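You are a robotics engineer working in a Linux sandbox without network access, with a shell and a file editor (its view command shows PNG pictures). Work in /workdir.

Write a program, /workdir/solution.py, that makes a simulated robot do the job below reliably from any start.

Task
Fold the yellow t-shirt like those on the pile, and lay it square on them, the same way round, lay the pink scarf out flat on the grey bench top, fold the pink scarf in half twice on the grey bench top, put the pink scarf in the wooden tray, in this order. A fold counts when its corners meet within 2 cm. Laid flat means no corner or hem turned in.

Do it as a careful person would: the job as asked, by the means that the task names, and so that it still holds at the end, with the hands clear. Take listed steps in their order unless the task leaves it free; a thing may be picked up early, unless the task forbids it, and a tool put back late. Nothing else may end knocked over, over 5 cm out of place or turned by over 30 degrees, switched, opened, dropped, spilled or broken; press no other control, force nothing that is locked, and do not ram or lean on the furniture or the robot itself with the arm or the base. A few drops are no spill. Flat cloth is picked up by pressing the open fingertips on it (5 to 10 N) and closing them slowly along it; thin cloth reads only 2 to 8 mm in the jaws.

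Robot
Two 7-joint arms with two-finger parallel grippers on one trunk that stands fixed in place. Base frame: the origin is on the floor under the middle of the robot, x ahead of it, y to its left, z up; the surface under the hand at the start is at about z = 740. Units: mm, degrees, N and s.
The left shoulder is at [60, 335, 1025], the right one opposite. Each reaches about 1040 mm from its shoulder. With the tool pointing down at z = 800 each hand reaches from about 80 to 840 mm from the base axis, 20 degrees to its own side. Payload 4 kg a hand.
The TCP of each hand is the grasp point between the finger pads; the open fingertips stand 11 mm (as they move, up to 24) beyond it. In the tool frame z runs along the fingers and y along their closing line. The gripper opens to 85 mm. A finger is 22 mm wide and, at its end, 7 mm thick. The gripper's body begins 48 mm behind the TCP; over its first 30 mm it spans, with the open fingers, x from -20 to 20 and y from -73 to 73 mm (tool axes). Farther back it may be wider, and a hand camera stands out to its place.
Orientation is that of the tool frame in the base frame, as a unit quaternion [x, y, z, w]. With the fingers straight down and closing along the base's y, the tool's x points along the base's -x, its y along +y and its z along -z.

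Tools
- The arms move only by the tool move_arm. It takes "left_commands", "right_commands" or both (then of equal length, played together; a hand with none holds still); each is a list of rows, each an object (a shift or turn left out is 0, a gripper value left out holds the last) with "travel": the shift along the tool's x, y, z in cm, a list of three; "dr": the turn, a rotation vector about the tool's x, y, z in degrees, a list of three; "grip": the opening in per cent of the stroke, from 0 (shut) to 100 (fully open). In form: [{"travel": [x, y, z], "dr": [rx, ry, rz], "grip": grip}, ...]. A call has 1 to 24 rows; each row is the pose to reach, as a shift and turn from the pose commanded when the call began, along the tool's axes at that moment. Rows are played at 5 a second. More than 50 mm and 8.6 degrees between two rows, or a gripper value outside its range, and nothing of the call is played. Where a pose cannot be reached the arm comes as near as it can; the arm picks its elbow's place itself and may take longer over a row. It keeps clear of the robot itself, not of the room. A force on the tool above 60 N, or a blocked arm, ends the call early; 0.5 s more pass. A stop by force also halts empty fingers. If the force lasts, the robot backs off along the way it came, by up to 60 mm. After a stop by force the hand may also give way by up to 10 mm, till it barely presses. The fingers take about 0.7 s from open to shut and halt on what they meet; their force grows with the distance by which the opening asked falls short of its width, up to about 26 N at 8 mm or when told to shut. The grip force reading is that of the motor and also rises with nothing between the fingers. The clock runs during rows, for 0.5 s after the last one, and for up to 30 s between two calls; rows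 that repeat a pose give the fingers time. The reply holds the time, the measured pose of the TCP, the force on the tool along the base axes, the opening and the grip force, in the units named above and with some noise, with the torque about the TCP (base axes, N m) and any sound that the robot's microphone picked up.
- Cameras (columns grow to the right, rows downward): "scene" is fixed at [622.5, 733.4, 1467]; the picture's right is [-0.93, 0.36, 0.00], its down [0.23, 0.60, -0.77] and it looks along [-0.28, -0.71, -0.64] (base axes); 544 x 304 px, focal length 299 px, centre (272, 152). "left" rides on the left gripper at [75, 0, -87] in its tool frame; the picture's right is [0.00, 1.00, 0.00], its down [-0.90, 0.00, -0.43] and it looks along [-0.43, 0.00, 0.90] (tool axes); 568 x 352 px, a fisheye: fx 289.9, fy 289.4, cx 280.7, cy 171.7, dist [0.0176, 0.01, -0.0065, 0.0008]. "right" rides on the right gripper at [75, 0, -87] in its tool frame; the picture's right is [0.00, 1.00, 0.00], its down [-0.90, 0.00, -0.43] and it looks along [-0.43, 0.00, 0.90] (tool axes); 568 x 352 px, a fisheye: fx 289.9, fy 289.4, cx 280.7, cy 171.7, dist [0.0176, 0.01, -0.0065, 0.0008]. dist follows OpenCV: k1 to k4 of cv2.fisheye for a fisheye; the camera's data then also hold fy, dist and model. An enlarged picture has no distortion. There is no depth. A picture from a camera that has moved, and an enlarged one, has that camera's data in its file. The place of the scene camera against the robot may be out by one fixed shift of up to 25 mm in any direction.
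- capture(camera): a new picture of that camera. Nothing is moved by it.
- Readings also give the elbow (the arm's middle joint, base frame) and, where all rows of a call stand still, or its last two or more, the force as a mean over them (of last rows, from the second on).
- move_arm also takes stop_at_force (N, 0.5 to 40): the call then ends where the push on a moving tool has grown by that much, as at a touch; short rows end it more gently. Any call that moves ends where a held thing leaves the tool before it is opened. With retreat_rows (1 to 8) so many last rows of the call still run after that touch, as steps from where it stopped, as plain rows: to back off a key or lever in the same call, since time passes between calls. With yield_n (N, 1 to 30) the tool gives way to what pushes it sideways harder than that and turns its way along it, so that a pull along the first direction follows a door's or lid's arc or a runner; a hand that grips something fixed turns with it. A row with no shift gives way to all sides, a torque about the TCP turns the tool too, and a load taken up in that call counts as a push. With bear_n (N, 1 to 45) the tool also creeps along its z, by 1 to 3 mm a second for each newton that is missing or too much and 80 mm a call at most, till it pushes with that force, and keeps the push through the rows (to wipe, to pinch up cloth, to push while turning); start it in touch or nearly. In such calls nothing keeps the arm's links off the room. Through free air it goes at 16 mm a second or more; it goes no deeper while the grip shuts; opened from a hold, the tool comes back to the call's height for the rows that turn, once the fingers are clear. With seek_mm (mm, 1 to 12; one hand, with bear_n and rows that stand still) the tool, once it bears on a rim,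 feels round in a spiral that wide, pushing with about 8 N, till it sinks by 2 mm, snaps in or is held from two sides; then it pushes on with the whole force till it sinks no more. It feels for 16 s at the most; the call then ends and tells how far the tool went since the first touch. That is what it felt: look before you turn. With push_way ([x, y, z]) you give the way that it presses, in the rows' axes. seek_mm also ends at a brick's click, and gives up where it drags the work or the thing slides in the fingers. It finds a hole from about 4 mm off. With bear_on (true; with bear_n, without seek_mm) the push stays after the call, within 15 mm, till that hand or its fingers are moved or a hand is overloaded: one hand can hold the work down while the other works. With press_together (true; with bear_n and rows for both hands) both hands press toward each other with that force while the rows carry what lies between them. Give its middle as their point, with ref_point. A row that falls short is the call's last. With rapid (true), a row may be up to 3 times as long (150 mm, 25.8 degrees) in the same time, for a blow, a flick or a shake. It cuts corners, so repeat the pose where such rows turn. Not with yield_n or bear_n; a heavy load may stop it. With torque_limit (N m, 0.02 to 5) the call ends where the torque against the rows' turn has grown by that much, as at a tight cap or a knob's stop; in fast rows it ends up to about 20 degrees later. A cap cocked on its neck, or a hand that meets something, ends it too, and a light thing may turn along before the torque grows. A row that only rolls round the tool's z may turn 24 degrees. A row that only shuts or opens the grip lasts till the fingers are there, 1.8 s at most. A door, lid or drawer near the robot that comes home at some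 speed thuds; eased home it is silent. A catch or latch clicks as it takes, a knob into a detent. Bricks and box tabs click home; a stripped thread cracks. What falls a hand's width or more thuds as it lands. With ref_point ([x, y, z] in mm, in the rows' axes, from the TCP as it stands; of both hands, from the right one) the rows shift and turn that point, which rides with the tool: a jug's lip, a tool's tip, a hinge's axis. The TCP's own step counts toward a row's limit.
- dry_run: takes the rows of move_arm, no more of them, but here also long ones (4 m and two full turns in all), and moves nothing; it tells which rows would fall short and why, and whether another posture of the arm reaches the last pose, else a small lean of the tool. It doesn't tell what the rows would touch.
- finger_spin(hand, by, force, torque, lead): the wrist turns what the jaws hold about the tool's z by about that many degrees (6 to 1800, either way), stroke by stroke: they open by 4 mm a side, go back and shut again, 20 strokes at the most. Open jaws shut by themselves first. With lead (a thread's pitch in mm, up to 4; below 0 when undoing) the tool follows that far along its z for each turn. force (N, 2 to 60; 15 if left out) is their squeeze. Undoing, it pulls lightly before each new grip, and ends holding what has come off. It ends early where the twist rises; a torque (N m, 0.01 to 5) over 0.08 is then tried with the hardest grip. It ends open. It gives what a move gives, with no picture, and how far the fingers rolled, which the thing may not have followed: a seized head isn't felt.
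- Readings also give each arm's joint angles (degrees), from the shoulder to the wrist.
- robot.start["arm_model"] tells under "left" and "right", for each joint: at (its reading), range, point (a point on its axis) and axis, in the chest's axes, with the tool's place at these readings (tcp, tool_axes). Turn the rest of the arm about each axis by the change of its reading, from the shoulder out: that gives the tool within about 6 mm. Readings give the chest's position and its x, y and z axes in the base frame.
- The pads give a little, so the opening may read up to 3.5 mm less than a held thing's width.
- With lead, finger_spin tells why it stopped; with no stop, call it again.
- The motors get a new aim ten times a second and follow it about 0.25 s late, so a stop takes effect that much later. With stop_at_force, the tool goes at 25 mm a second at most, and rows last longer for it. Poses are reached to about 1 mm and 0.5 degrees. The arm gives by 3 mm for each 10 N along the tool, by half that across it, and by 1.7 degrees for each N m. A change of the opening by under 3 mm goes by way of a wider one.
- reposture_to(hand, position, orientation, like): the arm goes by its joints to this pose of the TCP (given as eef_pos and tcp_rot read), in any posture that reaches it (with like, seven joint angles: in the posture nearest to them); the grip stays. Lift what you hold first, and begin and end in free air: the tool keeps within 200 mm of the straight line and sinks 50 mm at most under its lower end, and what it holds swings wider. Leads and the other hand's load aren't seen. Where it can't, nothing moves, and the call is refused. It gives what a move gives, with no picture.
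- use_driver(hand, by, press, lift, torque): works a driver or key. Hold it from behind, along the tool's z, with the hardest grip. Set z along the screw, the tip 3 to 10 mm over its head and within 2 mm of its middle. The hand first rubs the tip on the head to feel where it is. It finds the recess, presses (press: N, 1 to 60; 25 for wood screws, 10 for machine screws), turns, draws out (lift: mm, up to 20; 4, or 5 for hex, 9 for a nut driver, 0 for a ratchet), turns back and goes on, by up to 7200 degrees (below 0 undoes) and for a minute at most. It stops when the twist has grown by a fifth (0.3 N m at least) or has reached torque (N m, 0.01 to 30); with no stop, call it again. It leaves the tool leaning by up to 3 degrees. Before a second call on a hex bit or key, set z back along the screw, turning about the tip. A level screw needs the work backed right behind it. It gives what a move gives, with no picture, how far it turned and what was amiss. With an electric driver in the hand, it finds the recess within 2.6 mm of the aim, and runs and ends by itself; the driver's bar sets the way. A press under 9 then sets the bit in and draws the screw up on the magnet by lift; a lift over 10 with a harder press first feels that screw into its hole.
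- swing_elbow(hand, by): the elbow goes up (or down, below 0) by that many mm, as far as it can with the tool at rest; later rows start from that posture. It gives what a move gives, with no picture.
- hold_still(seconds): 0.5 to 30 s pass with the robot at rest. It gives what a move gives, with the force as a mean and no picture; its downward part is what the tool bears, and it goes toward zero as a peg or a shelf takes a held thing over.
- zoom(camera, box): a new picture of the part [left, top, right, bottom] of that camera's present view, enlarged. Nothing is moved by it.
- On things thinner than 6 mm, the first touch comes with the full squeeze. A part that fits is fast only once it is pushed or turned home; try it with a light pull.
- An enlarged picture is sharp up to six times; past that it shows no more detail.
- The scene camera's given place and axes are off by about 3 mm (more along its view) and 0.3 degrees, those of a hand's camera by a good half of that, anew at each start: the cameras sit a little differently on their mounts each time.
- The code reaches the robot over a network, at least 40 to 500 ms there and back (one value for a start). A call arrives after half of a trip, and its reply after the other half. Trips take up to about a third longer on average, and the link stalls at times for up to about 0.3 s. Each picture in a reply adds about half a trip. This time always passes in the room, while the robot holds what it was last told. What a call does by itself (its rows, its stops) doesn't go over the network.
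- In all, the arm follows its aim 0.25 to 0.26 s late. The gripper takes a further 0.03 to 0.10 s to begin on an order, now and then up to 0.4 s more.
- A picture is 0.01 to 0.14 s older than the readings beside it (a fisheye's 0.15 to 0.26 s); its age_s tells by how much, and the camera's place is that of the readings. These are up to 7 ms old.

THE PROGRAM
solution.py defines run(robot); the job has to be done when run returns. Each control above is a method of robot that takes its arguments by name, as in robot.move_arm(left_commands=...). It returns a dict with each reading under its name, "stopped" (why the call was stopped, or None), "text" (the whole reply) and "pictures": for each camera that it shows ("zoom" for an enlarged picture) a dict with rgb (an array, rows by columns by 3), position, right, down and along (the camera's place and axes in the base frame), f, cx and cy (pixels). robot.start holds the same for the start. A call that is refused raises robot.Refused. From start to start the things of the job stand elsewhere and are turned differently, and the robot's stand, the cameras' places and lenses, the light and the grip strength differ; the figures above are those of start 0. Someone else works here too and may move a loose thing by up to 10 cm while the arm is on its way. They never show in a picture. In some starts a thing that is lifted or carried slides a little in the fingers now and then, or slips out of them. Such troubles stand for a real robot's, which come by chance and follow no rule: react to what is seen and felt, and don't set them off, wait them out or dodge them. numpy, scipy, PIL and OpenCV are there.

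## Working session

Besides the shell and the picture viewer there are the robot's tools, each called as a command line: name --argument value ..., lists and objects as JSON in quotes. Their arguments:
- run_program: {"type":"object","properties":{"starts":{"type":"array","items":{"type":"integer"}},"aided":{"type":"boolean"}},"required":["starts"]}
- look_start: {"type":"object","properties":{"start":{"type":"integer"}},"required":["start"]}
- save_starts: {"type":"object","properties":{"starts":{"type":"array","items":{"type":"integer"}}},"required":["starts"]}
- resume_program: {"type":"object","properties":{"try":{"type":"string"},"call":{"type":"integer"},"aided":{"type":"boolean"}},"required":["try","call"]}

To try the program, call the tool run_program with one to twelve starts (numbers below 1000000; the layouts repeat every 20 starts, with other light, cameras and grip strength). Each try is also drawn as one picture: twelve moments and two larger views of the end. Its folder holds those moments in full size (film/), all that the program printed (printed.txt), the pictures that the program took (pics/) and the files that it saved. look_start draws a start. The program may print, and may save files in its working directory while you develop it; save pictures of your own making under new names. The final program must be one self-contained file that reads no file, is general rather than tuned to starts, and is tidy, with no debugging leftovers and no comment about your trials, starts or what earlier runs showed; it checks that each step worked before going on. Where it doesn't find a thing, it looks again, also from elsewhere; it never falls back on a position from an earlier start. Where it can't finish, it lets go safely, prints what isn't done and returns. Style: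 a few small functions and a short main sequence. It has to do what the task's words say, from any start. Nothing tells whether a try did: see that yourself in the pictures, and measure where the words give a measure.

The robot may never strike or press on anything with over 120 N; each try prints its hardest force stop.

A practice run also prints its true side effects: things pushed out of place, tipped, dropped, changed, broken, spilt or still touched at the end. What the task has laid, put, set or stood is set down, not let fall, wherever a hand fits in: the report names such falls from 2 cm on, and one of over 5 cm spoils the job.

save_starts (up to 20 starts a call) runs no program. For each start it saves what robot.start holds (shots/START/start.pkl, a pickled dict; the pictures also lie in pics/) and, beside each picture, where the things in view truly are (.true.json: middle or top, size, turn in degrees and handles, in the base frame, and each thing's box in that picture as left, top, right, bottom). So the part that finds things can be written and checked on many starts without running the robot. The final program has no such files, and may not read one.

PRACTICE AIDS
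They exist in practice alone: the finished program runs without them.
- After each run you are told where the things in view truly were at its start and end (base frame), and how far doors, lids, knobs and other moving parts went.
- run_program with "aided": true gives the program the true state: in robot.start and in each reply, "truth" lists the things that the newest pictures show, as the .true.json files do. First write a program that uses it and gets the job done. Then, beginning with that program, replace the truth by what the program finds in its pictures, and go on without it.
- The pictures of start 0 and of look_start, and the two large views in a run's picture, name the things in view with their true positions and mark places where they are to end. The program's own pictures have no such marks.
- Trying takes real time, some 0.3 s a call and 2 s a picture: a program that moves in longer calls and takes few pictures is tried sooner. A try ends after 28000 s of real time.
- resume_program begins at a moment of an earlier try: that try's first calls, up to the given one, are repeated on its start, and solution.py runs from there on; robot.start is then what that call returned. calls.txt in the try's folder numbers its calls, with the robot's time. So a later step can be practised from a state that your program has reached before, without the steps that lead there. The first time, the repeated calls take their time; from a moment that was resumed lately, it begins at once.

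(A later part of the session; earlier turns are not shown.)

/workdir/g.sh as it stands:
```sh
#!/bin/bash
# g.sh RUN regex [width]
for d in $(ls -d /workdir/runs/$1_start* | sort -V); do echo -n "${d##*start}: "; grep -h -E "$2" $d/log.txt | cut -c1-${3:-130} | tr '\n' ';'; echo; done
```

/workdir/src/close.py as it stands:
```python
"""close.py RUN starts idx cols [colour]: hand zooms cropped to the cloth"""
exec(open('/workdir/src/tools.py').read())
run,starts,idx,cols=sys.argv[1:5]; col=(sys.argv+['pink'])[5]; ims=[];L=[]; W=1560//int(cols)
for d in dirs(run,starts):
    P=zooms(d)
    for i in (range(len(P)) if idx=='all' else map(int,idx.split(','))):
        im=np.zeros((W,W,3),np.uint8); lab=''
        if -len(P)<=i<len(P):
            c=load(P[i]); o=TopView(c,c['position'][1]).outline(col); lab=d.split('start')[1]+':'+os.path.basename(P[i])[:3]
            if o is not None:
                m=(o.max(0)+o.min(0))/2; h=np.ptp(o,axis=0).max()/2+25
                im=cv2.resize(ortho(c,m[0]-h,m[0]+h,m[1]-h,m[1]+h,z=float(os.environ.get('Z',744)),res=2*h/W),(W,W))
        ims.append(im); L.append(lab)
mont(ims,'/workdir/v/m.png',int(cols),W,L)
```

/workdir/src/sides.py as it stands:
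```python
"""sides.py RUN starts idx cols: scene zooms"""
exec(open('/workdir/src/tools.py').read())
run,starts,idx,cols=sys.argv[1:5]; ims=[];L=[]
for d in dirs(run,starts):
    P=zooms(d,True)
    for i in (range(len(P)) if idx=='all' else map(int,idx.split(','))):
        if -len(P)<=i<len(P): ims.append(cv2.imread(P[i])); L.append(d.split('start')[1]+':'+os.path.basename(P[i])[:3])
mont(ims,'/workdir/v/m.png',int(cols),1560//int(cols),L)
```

run_program --starts '[0,1,2,3,16,5,6,7,8,9,10,11]' --aided true

```text
start 0: the program ran to its end; ended at 82 s after 42 calls; force stops 0; side effects: none; picture: runs/016_start0/film.png
truly, at the start (base frame, mm): yellow t-shirt middle [621.0, -576.0, 774.0], its own corners (two of the hem, then the upper outer ends) [[559.0, -574.0, 742.0], [615.0, -575.0, 741.0], [656.0, -672.0, 741.0], [567.0, -494.0, 741.0]], the middle of its top edge [706.0, -592.0, 745.0], 20% lying open; pink scarf middle [643.0, 284.0, 757.0], its own corners [[676.0, 250.0, 741.0], [706.0, 363.0, 741.0], [545.0, 371.0, 741.0], [535.0, 169.0, 741.0]], 37% lying open; grey bench top top [598.0, -160.0, 740.0], turned 90.0 degrees; wooden tray top [363.0, 240.0, 746.0], turned -90.0 degrees; wooden tray middle [363.0, 240.0, 754.0], turned -90.0 degrees
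truly, at the end (base frame, mm): yellow t-shirt middle [621.0, -576.0, 774.0], its own corners (two of the hem, then the upper outer ends) [[559.0, -574.0, 742.0], [615.0, -575.0, 741.0], [656.0, -672.0, 741.0], [567.0, -494.0, 741.0]], the middle of its top edge [706.0, -592.0, 745.0], 20% lying open; pink scarf middle [588.0, -164.0, 745.0], its own corners [[719.0, -147.0, 741.0], [746.0, -12.0, 741.0], [501.0, -94.0, 741.0], [463.0, -291.0, 741.0]], 67% lying open; grey bench top top [598.0, -160.0, 740.0], turned 90.0 degrees; wooden tray top [363.0, 240.0, 746.0], turned -90.0 degrees; wooden tray middle [363.0, 240.0, 754.0], turned -90.0 degrees

start 1: the program ran to its end; ended at 45 s after 27 calls; force stops 0; side effects: none; picture: runs/016_start1/film.png
truly, at the start (base frame, mm): yellow t-shirt middle [621.0, -576.0, 774.0], its own corners (two of the hem, then the upper outer ends) [[559.0, -574.0, 742.0], [615.0, -575.0, 741.0], [656.0, -672.0, 741.0], [567.0, -494.0, 741.0]], the middle of its top edge [706.0, -592.0, 745.0], 20% lying open; pink scarf middle [643.0, 284.0, 757.0], its own corners [[676.0, 250.0, 741.0], [706.0, 363.0, 741.0], [545.0, 371.0, 741.0], [535.0, 169.0, 741.0]], 37% lying open; grey bench top top [598.0, -160.0, 740.0], turned 90.0 degrees; wooden tray top [363.0, 240.0, 746.0], turned -90.0 degrees; wooden tray middle [363.0, 240.0, 754.0], turned -90.0 degrees
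truly, at the end (base frame, mm): yellow t-shirt middle [621.0, -576.0, 774.0], its own corners (two of the hem, then the upper outer ends) [[559.0, -574.0, 742.0], [615.0, -575.0, 741.0], [656.0, -672.0, 741.0], [567.0, -494.0, 741.0]], the middle of its top edge [706.0, -592.0, 745.0], 20% lying open; pink scarf middle [527.0, -139.0, 745.0], its own corners [[693.0, -241.0, 747.0], [636.0, 6.0, 741.0], [398.0, -142.0, 741.0], [407.0, -227.0, 741.0]], 60% lying open; grey bench top top [598.0, -160.0, 740.0], turned 90.0 degrees; wooden tray top [363.0, 240.0, 746.0], turned -90.0 degrees; wooden tray middle [363.0, 240.0, 754.0], turned -90.0 degrees

start 2: the program ran to its end; ended at 99 s after 57 calls; force stops 0; side effects: none; picture: runs/016_start2/film.png
truly, at the start (base frame, mm): yellow t-shirt middle [615.0, -684.0, 774.0], its own corners (two of the hem, then the upper outer ends) [[677.0, -686.0, 742.0], [621.0, -685.0, 741.0], [580.0, -588.0, 741.0], [669.0, -766.0, 741.0]], the middle of its top edge [530.0, -668.0, 745.0], 20% lying open; pink scarf middle [643.0, 184.0, 757.0], its own corners [[676.0, 150.0, 741.0], [706.0, 263.0, 741.0], [545.0, 271.0, 741.0], [535.0, 69.0, 741.0]], 37% lying open; grey bench top top [598.0, -260.0, 740.0], turned 90.0 degrees; wooden tray top [364.0, 122.0, 746.0], turned -90.0 degrees; wooden tray middle [364.0, 122.0, 754.0], turned -90.0 degrees; folded teal t-shirt middle [362.0, -697.0, 771.0], turned -87.0 degrees; folded green t-shirt middle [373.0, -692.0, 750.0], turned -90.0 degrees
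truly, at the end (base frame, mm): yellow t-shirt middle [615.0, -684.0, 774.0], its own corners (two of the hem, then the upper outer ends) [[677.0, -686.0, 742.0], [621.0, -685.0, 741.0], [580.0, -588.0, 741.0], [669.0, -766.0, 741.0]], the middle of its top edge [530.0, -668.0, 745.0], 20% lying open; pink scarf middle [330.0, -233.0, 755.0], its own corners [[408.0, -360.0, 743.0], [381.0, -230.0, 741.0], [306.0, -163.0, 744.0], [351.0, -298.0, 741.0]], 25% lying open; grey bench top top [598.0, -260.0, 740.0], turned 90.0 degrees; wooden tray top [364.0, 122.0, 746.0], turned -90.0 degrees; wooden tray middle [364.0, 122.0, 754.0], turned -90.0 degrees

start 3: the program ran to its end; ended at 47 s after 28 calls; force stops 0; side effects: none; picture: runs/016_start3/film.png
truly, at the start (base frame, mm): yellow t-shirt middle [622.0, -576.0, 774.0], its own corners (two of the hem, then the upper outer ends) [[559.0, -574.0, 742.0], [615.0, -574.0, 741.0], [656.0, -672.0, 741.0], [568.0, -494.0, 741.0]], the middle of its top edge [706.0, -592.0, 745.0], 20% lying open; pink scarf middle [643.0, 284.0, 757.0], its own corners [[676.0, 250.0, 741.0], [706.0, 364.0, 741.0], [545.0, 371.0, 741.0], [535.0, 169.0, 741.0]], 37% lying open; grey bench top top [598.0, -160.0, 740.0], turned 90.0 degrees; wooden tray top [363.0, 240.0, 746.0], turned -90.0 degrees; wooden tray middle [363.0, 240.0, 754.0], turned -90.0 degrees
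truly, at the end (base frame, mm): yellow t-shirt middle [622.0, -576.0, 774.0], its own corners (two of the hem, then the upper outer ends) [[559.0, -574.0, 742.0], [615.0, -574.0, 741.0], [656.0, -672.0, 741.0], [568.0, -494.0, 741.0]], the middle of its top edge [706.0, -592.0, 745.0], 20% lying open; pink scarf middle [533.0, -153.0, 746.0], its own corners [[657.0, -207.0, 741.0], [688.0, -129.0, 751.0], [405.0, -131.0, 741.0], [422.0, -286.0, 741.0]], 58% lying open; grey bench top top [598.0, -160.0, 740.0], turned 90.0 degrees; wooden tray top [363.0, 240.0, 746.0], turned -90.0 degrees; wooden tray middle [363.0, 240.0, 754.0], turned -90.0 degrees

start 16: the program ran to its end; ended at 147 s after 85 calls; force stops 0; side effects: none; picture: runs/016_start16/film.png
truly, at the start (base frame, mm): yellow t-shirt middle [621.0, -476.0, 774.0], its own corners (two of the hem, then the upper outer ends) [[559.0, -474.0, 742.0], [615.0, -475.0, 741.0], [656.0, -572.0, 741.0], [567.0, -394.0, 741.0]], the middle of its top edge [706.0, -492.0, 745.0], 20% lying open; pink scarf middle [643.0, 384.0, 757.0], its own corners [[676.0, 350.0, 741.0], [706.0, 463.0, 741.0], [545.0, 471.0, 741.0], [535.0, 269.0, 741.0]], 37% lying open; grey bench top top [598.0, -60.0, 740.0], turned 90.0 degrees; wooden tray top [361.0, 345.0, 746.0], turned -87.0 degrees; wooden tray middle [361.0, 345.0, 754.0], turned -87.0 degrees; folded teal t-shirt middle [371.0, -437.0, 771.0], turned -101.0 degrees; folded green t-shirt middle [381.0, -438.0, 750.0], turned -104.0 degrees
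truly, at the end (base frame, mm): yellow t-shirt middle [621.0, -476.0, 774.0], its own corners (two of the hem, then the upper outer ends) [[559.0, -474.0, 742.0], [615.0, -475.0, 741.0], [656.0, -572.0, 741.0], [567.0, -394.0, 741.0]], the middle of its top edge [706.0, -492.0, 745.0], 20% lying open; pink scarf middle [539.0, -79.0, 753.0], its own corners [[611.0, 34.0, 747.0], [606.0, 17.0, 741.0], [585.0, -20.0, 741.0], [605.0, -169.0, 741.0]], 30% lying open; grey bench top top [598.0, -60.0, 740.0], turned 90.0 degrees; wooden tray top [361.0, 345.0, 746.0], turned -87.0 degrees; wooden tray middle [361.0, 345.0, 754.0], turned -87.0 degrees

start 5: the program ran to its end; ended at 70 s after 44 calls; force stops 0; side effects: none; picture: runs/016_start5/film.png
truly, at the start (base frame, mm): yellow t-shirt middle [622.0, -576.0, 774.0], its own corners (two of the hem, then the upper outer ends) [[559.0, -574.0, 742.0], [615.0, -574.0, 741.0], [656.0, -672.0, 741.0], [568.0, -494.0, 741.0]], the middle of its top edge [706.0, -592.0, 745.0], 20% lying open; pink scarf middle [643.0, 284.0, 757.0], its own corners [[676.0, 250.0, 741.0], [706.0, 364.0, 741.0], [545.0, 371.0, 741.0], [535.0, 169.0, 741.0]], 37% lying open; grey bench top top [598.0, -160.0, 740.0], turned 90.0 degrees; wooden tray top [363.0, 240.0, 746.0], turned -90.0 degrees; wooden tray middle [363.0, 240.0, 754.0], turned -90.0 degrees
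truly, at the end (base frame, mm): yellow t-shirt middle [622.0, -576.0, 774.0], its own corners (two of the hem, then the upper outer ends) [[559.0, -574.0, 742.0], [615.0, -574.0, 741.0], [656.0, -672.0, 741.0], [568.0, -494.0, 741.0]], the middle of its top edge [706.0, -592.0, 745.0], 20% lying open; pink scarf middle [527.0, -140.0, 746.0], its own corners [[619.0, -253.0, 741.0], [696.0, -40.0, 741.0], [393.0, -100.0, 741.0], [440.0, -183.0, 742.0]], 59% lying open; grey bench top top [598.0, -160.0, 740.0], turned 90.0 degrees; wooden tray top [363.0, 240.0, 746.0], turned -90.0 degrees; wooden tray middle [363.0, 240.0, 754.0], turned -90.0 degrees

start 6: the program ran to its end; ended at 162 s after 81 calls; force stops 0; side effects: none; picture: runs/016_start6/film.png
truly, at the start (base frame, mm): yellow t-shirt middle [621.0, -576.0, 774.0], its own corners (two of the hem, then the upper outer ends) [[559.0, -574.0, 742.0], [615.0, -575.0, 741.0], [656.0, -672.0, 741.0], [567.0, -494.0, 741.0]], the middle of its top edge [706.0, -592.0, 745.0], 20% lying open; pink scarf middle [643.0, 284.0, 757.0], its own corners [[676.0, 250.0, 741.0], [706.0, 363.0, 741.0], [545.0, 371.0, 741.0], [535.0, 169.0, 741.0]], 37% lying open; grey bench top top [598.0, -160.0, 740.0], turned 90.0 degrees; wooden tray top [363.0, 240.0, 746.0], turned -90.0 degrees; wooden tray middle [363.0, 240.0, 754.0], turned -90.0 degrees; folded teal t-shirt middle [365.0, -584.0, 771.0], turned -79.0 degrees; folded green t-shirt middle [375.0, -571.0, 750.0], turned -81.0 degrees
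truly, at the end (base frame, mm): yellow t-shirt middle [621.0, -576.0, 774.0], its own corners (two of the hem, then the upper outer ends) [[559.0, -574.0, 742.0], [615.0, -575.0, 741.0], [656.0, -672.0, 741.0], [567.0, -494.0, 741.0]], the middle of its top edge [706.0, -592.0, 745.0], 20% lying open; pink scarf middle [534.0, -161.0, 753.0], its own corners [[620.0, -46.0, 741.0], [572.0, -85.0, 748.0], [594.0, -175.0, 741.0], [589.0, -235.0, 741.0]], 29% lying open; grey bench top top [598.0, -160.0, 740.0], turned 90.0 degrees; wooden tray top [363.0, 240.0, 746.0], turned -90.0 degrees; wooden tray middle [363.0, 240.0, 754.0], turned -90.0 degrees

start 7: the program ran to its end; ended at 47 s after 29 calls; force stops 0; side effects: none; picture: runs/016_start7/film.png
truly, at the start (base frame, mm): yellow t-shirt middle [621.0, -576.0, 774.0], its own corners (two of the hem, then the upper outer ends) [[559.0, -574.0, 742.0], [615.0, -575.0, 741.0], [656.0, -672.0, 741.0], [567.0, -494.0, 741.0]], the middle of its top edge [706.0, -592.0, 745.0], 20% lying open; pink scarf middle [643.0, 284.0, 757.0], its own corners [[676.0, 250.0, 741.0], [706.0, 363.0, 741.0], [545.0, 371.0, 741.0], [535.0, 169.0, 741.0]], 37% lying open; grey bench top top [598.0, -160.0, 740.0], turned 90.0 degrees; wooden tray top [363.0, 240.0, 746.0], turned -90.0 degrees; wooden tray middle [363.0, 240.0, 754.0], turned -90.0 degrees
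truly, at the end (base frame, mm): yellow t-shirt middle [621.0, -576.0, 774.0], its own corners (two of the hem, then the upper outer ends) [[559.0, -574.0, 742.0], [615.0, -575.0, 741.0], [656.0, -672.0, 741.0], [567.0, -494.0, 741.0]], the middle of its top edge [706.0, -592.0, 745.0], 20% lying open; pink scarf middle [534.0, -120.0, 747.0], its own corners [[628.0, -230.0, 741.0], [654.0, -70.0, 756.0], [411.0, -120.0, 741.0], [411.0, -203.0, 741.0]], 63% lying open; grey bench top top [598.0, -160.0, 740.0], turned 90.0 degrees; wooden tray top [363.0, 240.0, 746.0], turned -90.0 degrees; wooden tray middle [363.0, 240.0, 754.0], turned -90.0 degrees

start 8: the program ran to its end; ended at 175 s after 81 calls; force stops 0; side effects: none; picture: runs/016_start8/film.png
truly, at the start (base frame, mm): yellow t-shirt middle [615.0, -284.0, 774.0], its own corners (two of the hem, then the upper outer ends) [[677.0, -286.0, 742.0], [621.0, -285.0, 741.0], [580.0, -188.0, 741.0], [669.0, -366.0, 741.0]], the middle of its top edge [530.0, -268.0, 745.0], 20% lying open; pink scarf middle [643.0, 584.0, 757.0], its own corners [[676.0, 550.0, 741.0], [706.0, 663.0, 741.0], [545.0, 671.0, 741.0], [535.0, 469.0, 741.0]], 37% lying open; grey bench top top [598.0, 140.0, 740.0], turned 90.0 degrees; wooden tray top [361.0, 516.0, 746.0], turned -89.0 degrees; wooden tray middle [361.0, 516.0, 754.0], turned -89.0 degrees; folded teal t-shirt middle [367.0, -264.0, 771.0], turned -101.0 degrees
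truly, at the end (base frame, mm): yellow t-shirt middle [615.0, -284.0, 774.0], its own corners (two of the hem, then the upper outer ends) [[677.0, -286.0, 742.0], [621.0, -285.0, 741.0], [580.0, -188.0, 741.0], [669.0, -366.0, 741.0]], the middle of its top edge [530.0, -268.0, 745.0], 20% lying open; pink scarf middle [539.0, 92.0, 753.0], its own corners [[605.0, -10.0, 741.0], [612.0, -14.0, 741.0], [600.0, 22.0, 741.0], [578.0, 149.0, 741.0]], 30% lying open; grey bench top top [598.0, 140.0, 740.0], turned 90.0 degrees; wooden tray top [361.0, 516.0, 746.0], turned -89.0 degrees; folded teal t-shirt middle [367.0, -264.0, 771.0], turned -101.0 degrees; folded green t-shirt middle [377.0, -267.0, 750.0], turned -103.0 degrees

start 9: the program ran to its end; ended at 48 s after 26 calls; force stops 0; side effects: none; picture: runs/016_start9/film.png
truly, at the start (base frame, mm): yellow t-shirt middle [622.0, -576.0, 774.0], its own corners (two of the hem, then the upper outer ends) [[559.0, -574.0, 742.0], [615.0, -574.0, 741.0], [656.0, -672.0, 741.0], [568.0, -494.0, 741.0]], the middle of its top edge [706.0, -592.0, 745.0], 20% lying open; pink scarf middle [643.0, 284.0, 757.0], its own corners [[676.0, 250.0, 741.0], [706.0, 364.0, 741.0], [545.0, 371.0, 741.0], [535.0, 169.0, 741.0]], 37% lying open; grey bench top top [598.0, -160.0, 740.0], turned 90.0 degrees; wooden tray top [363.0, 240.0, 746.0], turned -90.0 degrees; wooden tray middle [363.0, 240.0, 754.0], turned -90.0 degrees
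truly, at the end (base frame, mm): yellow t-shirt middle [622.0, -576.0, 774.0], its own corners (two of the hem, then the upper outer ends) [[559.0, -574.0, 742.0], [615.0, -574.0, 741.0], [656.0, -672.0, 741.0], [568.0, -494.0, 741.0]], the middle of its top edge [706.0, -592.0, 745.0], 20% lying open; pink scarf middle [534.0, -151.0, 746.0], its own corners [[630.0, -256.0, 741.0], [693.0, -127.0, 744.0], [411.0, -124.0, 741.0], [433.0, -222.0, 741.0]], 64% lying open; grey bench top top [598.0, -160.0, 740.0], turned 90.0 degrees; wooden tray top [363.0, 240.0, 746.0], turned -90.0 degrees; wooden tray middle [363.0, 240.0, 754.0], turned -90.0 degrees

start 10: the program ran to its end; ended at 49 s after 27 calls; force stops 0; side effects: none; picture: runs/016_start10/film.png
truly, at the start (base frame, mm): yellow t-shirt middle [622.0, -576.0, 774.0], its own corners (two of the hem, then the upper outer ends) [[559.0, -574.0, 742.0], [615.0, -574.0, 741.0], [656.0, -672.0, 741.0], [568.0, -494.0, 741.0]], the middle of its top edge [706.0, -592.0, 745.0], 20% lying open; pink scarf middle [643.0, 284.0, 757.0], its own corners [[676.0, 250.0, 741.0], [706.0, 364.0, 741.0], [545.0, 371.0, 741.0], [535.0, 169.0, 741.0]], 37% lying open; grey bench top top [598.0, -160.0, 740.0], turned 90.0 degrees; wooden tray top [363.0, 240.0, 746.0], turned -90.0 degrees; wooden tray middle [363.0, 240.0, 754.0], turned -90.0 degrees
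truly, at the end (base frame, mm): yellow t-shirt middle [622.0, -576.0, 774.0], its own corners (two of the hem, then the upper outer ends) [[559.0, -574.0, 742.0], [615.0, -574.0, 741.0], [656.0, -672.0, 741.0], [568.0, -494.0, 741.0]], the middle of its top edge [706.0, -592.0, 745.0], 20% lying open; pink scarf middle [530.0, -131.0, 746.0], its own corners [[671.0, -206.0, 750.0], [627.0, -65.0, 741.0], [392.0, -101.0, 741.0], [406.0, -286.0, 741.0]], 55% lying open; grey bench top top [598.0, -160.0, 740.0], turned 90.0 degrees; wooden tray top [363.0, 240.0, 746.0], turned -90.0 degrees; wooden tray middle [363.0, 240.0, 754.0], turned -90.0 degrees

start 11: the program ran to its end; ended at 53 s after 27 calls; force stops 0; side effects: none; picture: runs/016_start11/film.png
truly, at the start (base frame, mm): yellow t-shirt middle [622.0, -576.0, 774.0], its own corners (two of the hem, then the upper outer ends) [[559.0, -574.0, 742.0], [615.0, -574.0, 741.0], [656.0, -672.0, 741.0], [568.0, -494.0, 741.0]], the middle of its top edge [706.0, -592.0, 745.0], 20% lying open; pink scarf middle [643.0, 284.0, 757.0], its own corners [[676.0, 250.0, 741.0], [706.0, 364.0, 741.0], [545.0, 371.0, 741.0], [535.0, 169.0, 741.0]], 37% lying open; grey bench top top [598.0, -160.0, 740.0], turned 90.0 degrees; wooden tray top [363.0, 240.0, 746.0], turned -90.0 degrees; wooden tray middle [363.0, 240.0, 754.0], turned -90.0 degrees
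truly, at the end (base frame, mm): yellow t-shirt middle [622.0, -576.0, 774.0], its own corners (two of the hem, then the upper outer ends) [[559.0, -574.0, 742.0], [615.0, -574.0, 741.0], [656.0, -672.0, 741.0], [568.0, -494.0, 741.0]], the middle of its top edge [706.0, -592.0, 745.0], 20% lying open; pink scarf middle [527.0, -147.0, 747.0], its own corners [[670.0, -316.0, 748.0], [696.0, -82.0, 744.0], [427.0, 18.0, 757.0], [407.0, -246.0, 741.0]], 69% lying open; grey bench top top [598.0, -160.0, 740.0], turned 90.0 degrees; wooden tray top [363.0, 240.0, 746.0], turned -90.0 degrees; wooden tray middle [363.0, 240.0, 754.0], turned -90.0 degrees
```

```bash
cd /workdir; ./g.sh 016 '^(variant|fit|fold|intray|RETRY)'; grep -h '   !' runs/016_start*/log.txt | sed 's/[0-9.]\+/N/g' | cut -c1-150 | sort | uniq -c | sort -rn | head -5
```

```text
0: variant 48 0 0;fit 0 0.52 seen [105, 15, 29, 33] true [176, 33, 78, 29] 772.0 0.73;fit 1 0.43 seen [54, 43, 110, 2] true [104, 70, 198, 5] 767.0 0.67;
1: variant 60 0 1;fit 0 0.45 seen [149, 13, 2, 94] true [228, 46, 4, 94] 768.0 0.6;
2: variant 48 30 2;RETRY ['left'];fit 0 0.53 seen [59, 5, 3, 70] true [82, 2, 6, 119] 778.0 0.72;fit 1 0.56 seen [107, 6, 1, 93] true [189, 5, 1, 103] 771.0 0.69;fit 2 0.22 seen [188, 265, 120, 7] true [241, 333, 123, 72] 804.0 0.25;
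3: variant 60 30 0;fit 0 0.49 seen [12, 111, 129, 3] true [84, 108, 180, 71] 773.0 0.58;
5: variant 60 0 2;fit 0 0.52 seen [10, 69, 129, 4] true [70, 68, 148, 3] 788.0 0.62;fit 1 0.42 seen [10, 145, 109, 3] true [66, 194, 133, 4] 771.0 0.59;
6: variant 48 30 0;fit 0 0.59 seen [94, 4, 19, 19] true [162, 5, 50, 17] 768.0 0.76;fit 1 0.7 seen [6, 13, 63, 17] true [9, 18, 117, 28] 765.0 0.87;fit 2 0.67 seen [1, 22, 36, 12] true [3, 30, 75, 11] 767.0 0.87;fold [171. 331.] NR,FR,FL [[-38, -320], [-17, -308], [9, -17]] z [1, 1, 1, 1] max 322 767.0;fold [184. 217.] NR,FR,FL [[-5, -60], [26, 129], [-22, 90]] z [1, 1, 1, 8] max 191 794.0;
7: variant 60 30 1;fit 0 0.4 seen [135, 21, 23, 92] true [226, 56, 59, 150] 774.0 0.63;
8: variant 48 0 2;fit 0 0.65 seen [5, 26, 65, 7] true [8, 32, 66, 9] 771.0 0.84;fit 1 0.84 seen [3, 22, 0, 10] true [5, 24, 7, 7] 758.0 0.93;fit 2 0.92 seen [1, 14, 3, 1] true [1, 18, 7, 2] 754.0 0.98;fold [170. 338.] NR,FR,FL [[-1, -335], [9, -338], [5, -3]] z [1, 1, 5, 1] max 338 757.0;fold [186. 216.] NR,FR,FL [[-22, 127], [5, -32], [12, -36]] z [1, 1, 1, 1] max 166 791.0;
9: variant 60 0 0;fit 0 0.48 seen [16, 114, 112, 6] true [89, 162, 136, 74] 773.0 0.64;
10: variant 48 30 1;fit 0 0.39 seen [15, 83, 144, 31] true [71, 81, 147, 74] 776.0 0.55;
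11: variant 60 30 2;fit 0 0.43 seen [47, 58, 3, 57] true [54, 63, 10, 99] 777.0 0.69;
16: variant 48 0 1;fit 0 0.78 seen [2, 23, 41, 4] true [1, 27, 80, 4] 769.0 0.9;fit 1 0.79 seen [0, 12, 41, 3] true [4, 13, 79, 1] 767.0 0.89;fit 2 0.71 seen [1, 14, 36, 5] true [5, 20, 80, 3] 757.0 0.88;fold [172. 338.] NR,FR,FL [[-8, -333], [-2, -301], [12, -6]] z [1, 1, 3, 1] max 333 783.0;fold [184. 226.] NR,FR,FL [[20, -149], [26, 54], [21, 37]] z [1, 1, 7, 1] max 203 782.0;
     16    ! N right hand out of reach, approached as far as the arm can: row N
      2    ! N left hand out of reach, approached as far as the arm can: row N
      1    ! N left hand out of reach, approached as far as the arm can: row N (row N: the arm would meet the other arm; short by N mm and N degrees)
```

```bash
cd /workdir && head -22 runs/016_start9/log.txt | cut -c1-190; grep -A32 '^fit 2' runs/016_start8/log.txt | grep -v -e pic -e truth| cut -c1-170; python3 src/sides.py 016 0,9,16,8 0 4; cp v/m.png v/a.png; python3 src/close.py 016 0,9,16,8 2,3 8; cp v/m.png v/b.png; python3 src/sides.py 016 8 -4,-3,-2,-1 4;  cp v/m.png v/c.png; python3 src/close.py 016 8 -4,-3,-2,-1 4; cat > src/stack.py <<'E'
import cv2,sys,numpy as np
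I=[cv2.imread(f'/workdir/v/{n}.png') for n in sys.argv[1:]]; w=max(i.shape[1] for i in I)
cv2.imwrite('/workdir/v/m.png',np.vstack([np.pad(i,((0,0),(0,w-i.shape[1]),(0,0))) for i in I]))
E
python3 src/stack.py a b c m
```

```text
Tue Dec 22 16:30:01 2026
variant 60 0 0
   pic 2 zoom left
   truth yell {own_corners: [[559, -574, 742], [615, -574, 741], [656, -672, 741], [568, -494, 741]], neck: [706, -592, 745], lies_open: 0.2, top_z: 858.0}
   truth pink {own_corners: [[676, 250, 741], [706, 364, 741], [545, 371, 741], [535, 169, 741]], lies_open: 0.37, top_z: 798.0}
tray (array([367., 240.]), 0.0, array([240., 236.]))
   pic 4 zoom left
press     27/13.9 | r [544, 204, 742, 0, 1, 2] e2 F[0, 0, 3] w10.5 el60 q-36
slid      34/15.4 | r [545, 114, 741, 0, 0, 0] e3 F[1, 1, 4] w10.5 el102 q-22
   pic 11 zoom left
   truth pink {own_corners: [[677, 243, 741], [707, 362, 741], [509, 347, 741], [531, 76, 741]], lies_open: 0.47, top_z: 798.0}
   ! 13 right hand out of reach, approached as far as the arm can: row 1
press     56/27.6 | l [502, 299, 739, -8, 0, 0] e3 F[-1, 1, 6] w45.7 el-25 q-2 | r [524, 137, 739, 24, 0, 0] e3 F[0, 0, 4] w45.1 el47 q-10
shut      64/29.1 | l [505, 283, 741, -8, 0, 0] e5 F[-1, 1, 7] w2.0 el-22 q-4 | r [522, 156, 742, 25, 0, 0] e6 F[-1, -1, 6] w2.0 el44 q-12
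lift      72/30.6 | l [504, 282, 800, -8, 0, 0] e0 F[0, 0, 0] w2.0 el-21 q-3 | r [521, 154, 800, 25, 0, 0] e0 F[0, -1, 0] w2.0 el43 q-13
up        88/33.6 | l [560, -97, 1090, -16, 8, -7] e1 F[1, 0, -1] w2.0 el-13 q-27 | r [562, -216, 1089, 17, 0, 0] e2 F[-1, 0, 0] w2.0 el44 q14
taut 153  97/35.4 | l [560, -80, 1090, -16, 7, -6] e0 F[0, -1, 0] w2.0 el-17 q-25 | r [559, -233, 1091, 17, 0, 0] e0 F[1, 1, 0] w2.0 el49 q16
   pic 20 zoom scene
   truth pink {own_corners: [[593, -254, 801], [601, -78, 795], [548, -87, 1010], [568, -223, 1046]], lies_open: 0.15, top_z: 1108.0}
laid      127/40.6 | l [389, -78, 763, -16, -1, 1] e5 F[0, 0, 0] w2.0 el-23 q-40 | r [391, -230, 761, 17, 0, 0] e1 F[1, 0, -1] w2.0 el51 q25
press     134/42.3 | l [390, -79, 742, -16, -1, 1] e5 F[1, -1, 2] w2.0 el-25 q-40 | r [391, -230, 742, 17, 0, 0] e3 F[-1, 1, 5] w2.0 el45 q26
spread    142/44.4 | l [397, -56, 740, -16, 0, 0] e4 F[0, 0, 0] w47.9 el-28 q-39 | r [398, -253, 739, 17, 0, 0] e2 F[-1, 1, 6] w48.6 el42 q30
fit 2 0.92 seen [1, 14, 3, 1] true [1, 18, 7, 2] 754.0 0.98
press     326/122.9 | l [589, 214, 739, 88, 0, 0] e5 F[-1, -1, 6] w45.8 el-80 q-120 | r [586, -86, 739, 88, 0, 0] e5 F[-1, -1, 5] w45.7 el4 q65
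shut      344/128.8 | l [589, 214, 741, 88, 0, 0] e7 F[-2, -1, 10] w2.2 el-77 q-120 | r [587, -85, 741, 88, 0, 0] e7 F[-1, 0, 9] w2.7 el4 q65
lift      350/130.3 | l [589, 215, 801, 88, 0, 0] e3 F[0, 1, 0] w2.2 el-78 q-118 | r [585, -87, 801, 88, 0, 0] e3 F[0, 0, 0] w2.1 el4 q65
hang      363/133.7 | l [719, -2, 919, 26, 10, -4] e1 F[0, 0, 0] w2.2 el-50 q-62 | r [457, -139, 920, 26, 0, 0] e1 F[0, 0, 0] w2.1 el33 q8
hang      363/133.7 | l [719, -2, 919, 26, 10, -4] e1 F[0, 0, 0] w2.2 el-50 q-62 | r [457, -139, 920, 26, 0, 0] e1 F[0, 0, 0] w2.1 el33 q8
hang [336. 330.] NR,FR,FL [[8, -332], [21, -336], [19, -3]] z [31, 34, 29, 29] max 336 936.0
laid      380/137.2 | l [625, 186, 754, 26, 0, 0] e3 F[0, 0, 0] w2.2 el-112 q-65 | r [361, 47, 751, 27, 0, 0] e2 F[1, 0, 0] w2.1 el41 q-12
held [336. 330.] NR,FR,FL [[-1, -335], [9, -338], [5, -3]] z [1, 1, 5, 1] max 338 769.0
let go    391/140.6 | l [611, 212, 832, 26, 0, 0] e1 F[0, 0, 0] w30.4 el-112 q-62 | r [349, 73, 832, 26, 0, 0] e3 F[0, 0, 0] w30.4 el40 q-18
fold [170. 338.] NR,FR,FL [[-1, -335], [9, -338], [5, -3]] z [1, 1, 5, 1] max 338 757.0
   ! 70 right hand out of reach, approached as far as the arm can: row 1
press     404/154.1 | l [492, 115, 739, 117, 0, 0] e3 F[0, 0, 5] w45.1 el64 q-123 | r [555, -6, 740, -63, 0, 0] e4 F[-1, 0, 5] w45.3 el45 q-84
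shut      435/160.0 | l [494, 114, 742, 117, 1, 0] e5 F[0, -1, 9] w3.3 el67 q-123 | r [555, -4, 742, -63, 0, 0] e6 F[0, 0, 6] w2.7 el44 q-84
lift      443/161.5 | l [492, 115, 801, 117, 0, 0] e1 F[0, 0, 0] w2.3 el69 q-125 | r [554, -6, 800, -63, 0, 0] e2 F[0, 0, 0] w1.9 el46 q-86
hang      459/164.6 | l [668, 128, 920, 90, 0, 0] e2 F[0, 1, -1] w2.3 el40 q-100 | r [671, -5, 921, -90, 3, 1] e3 F[0, 0, 0] w1.9 el29 q-112
hang      459/164.6 | l [668, 128, 920, 90, 0, 0] e2 F[0, 1, -1] w2.3 el40 q-100 | r [671, -5, 921, -90, 3, 1] e3 F[0, 0, 0] w1.9 el29 q-112
hang [338. 170.] NR,FR,FL [[-11, 148], [28, -26], [40, -36]] z [1, 1, 29, 36] max 190 938.0
laid      478/168.1 | l [460, 130, 753, 90, 0, 0] e2 F[0, -1, 1] w2.3 el52 q-99 | r [461, -4, 753, -90, 0, 0] e2 F[0, 0, -1] w1.9 el63 q-112
held [338. 170.] NR,FR,FL [[-23, 128], [4, -31], [11, -35]] z [1, 1, 1, 2] max 166 793.0
let go    487/170.9 | l [430, 130, 833, 90, 0, 0] e2 F[0, 1, 0] w30.5 el53 q-104 | r [430, -4, 833, -90, 0, 0] e2 F[0, 0, 0] w29.9 el65 q-116
```

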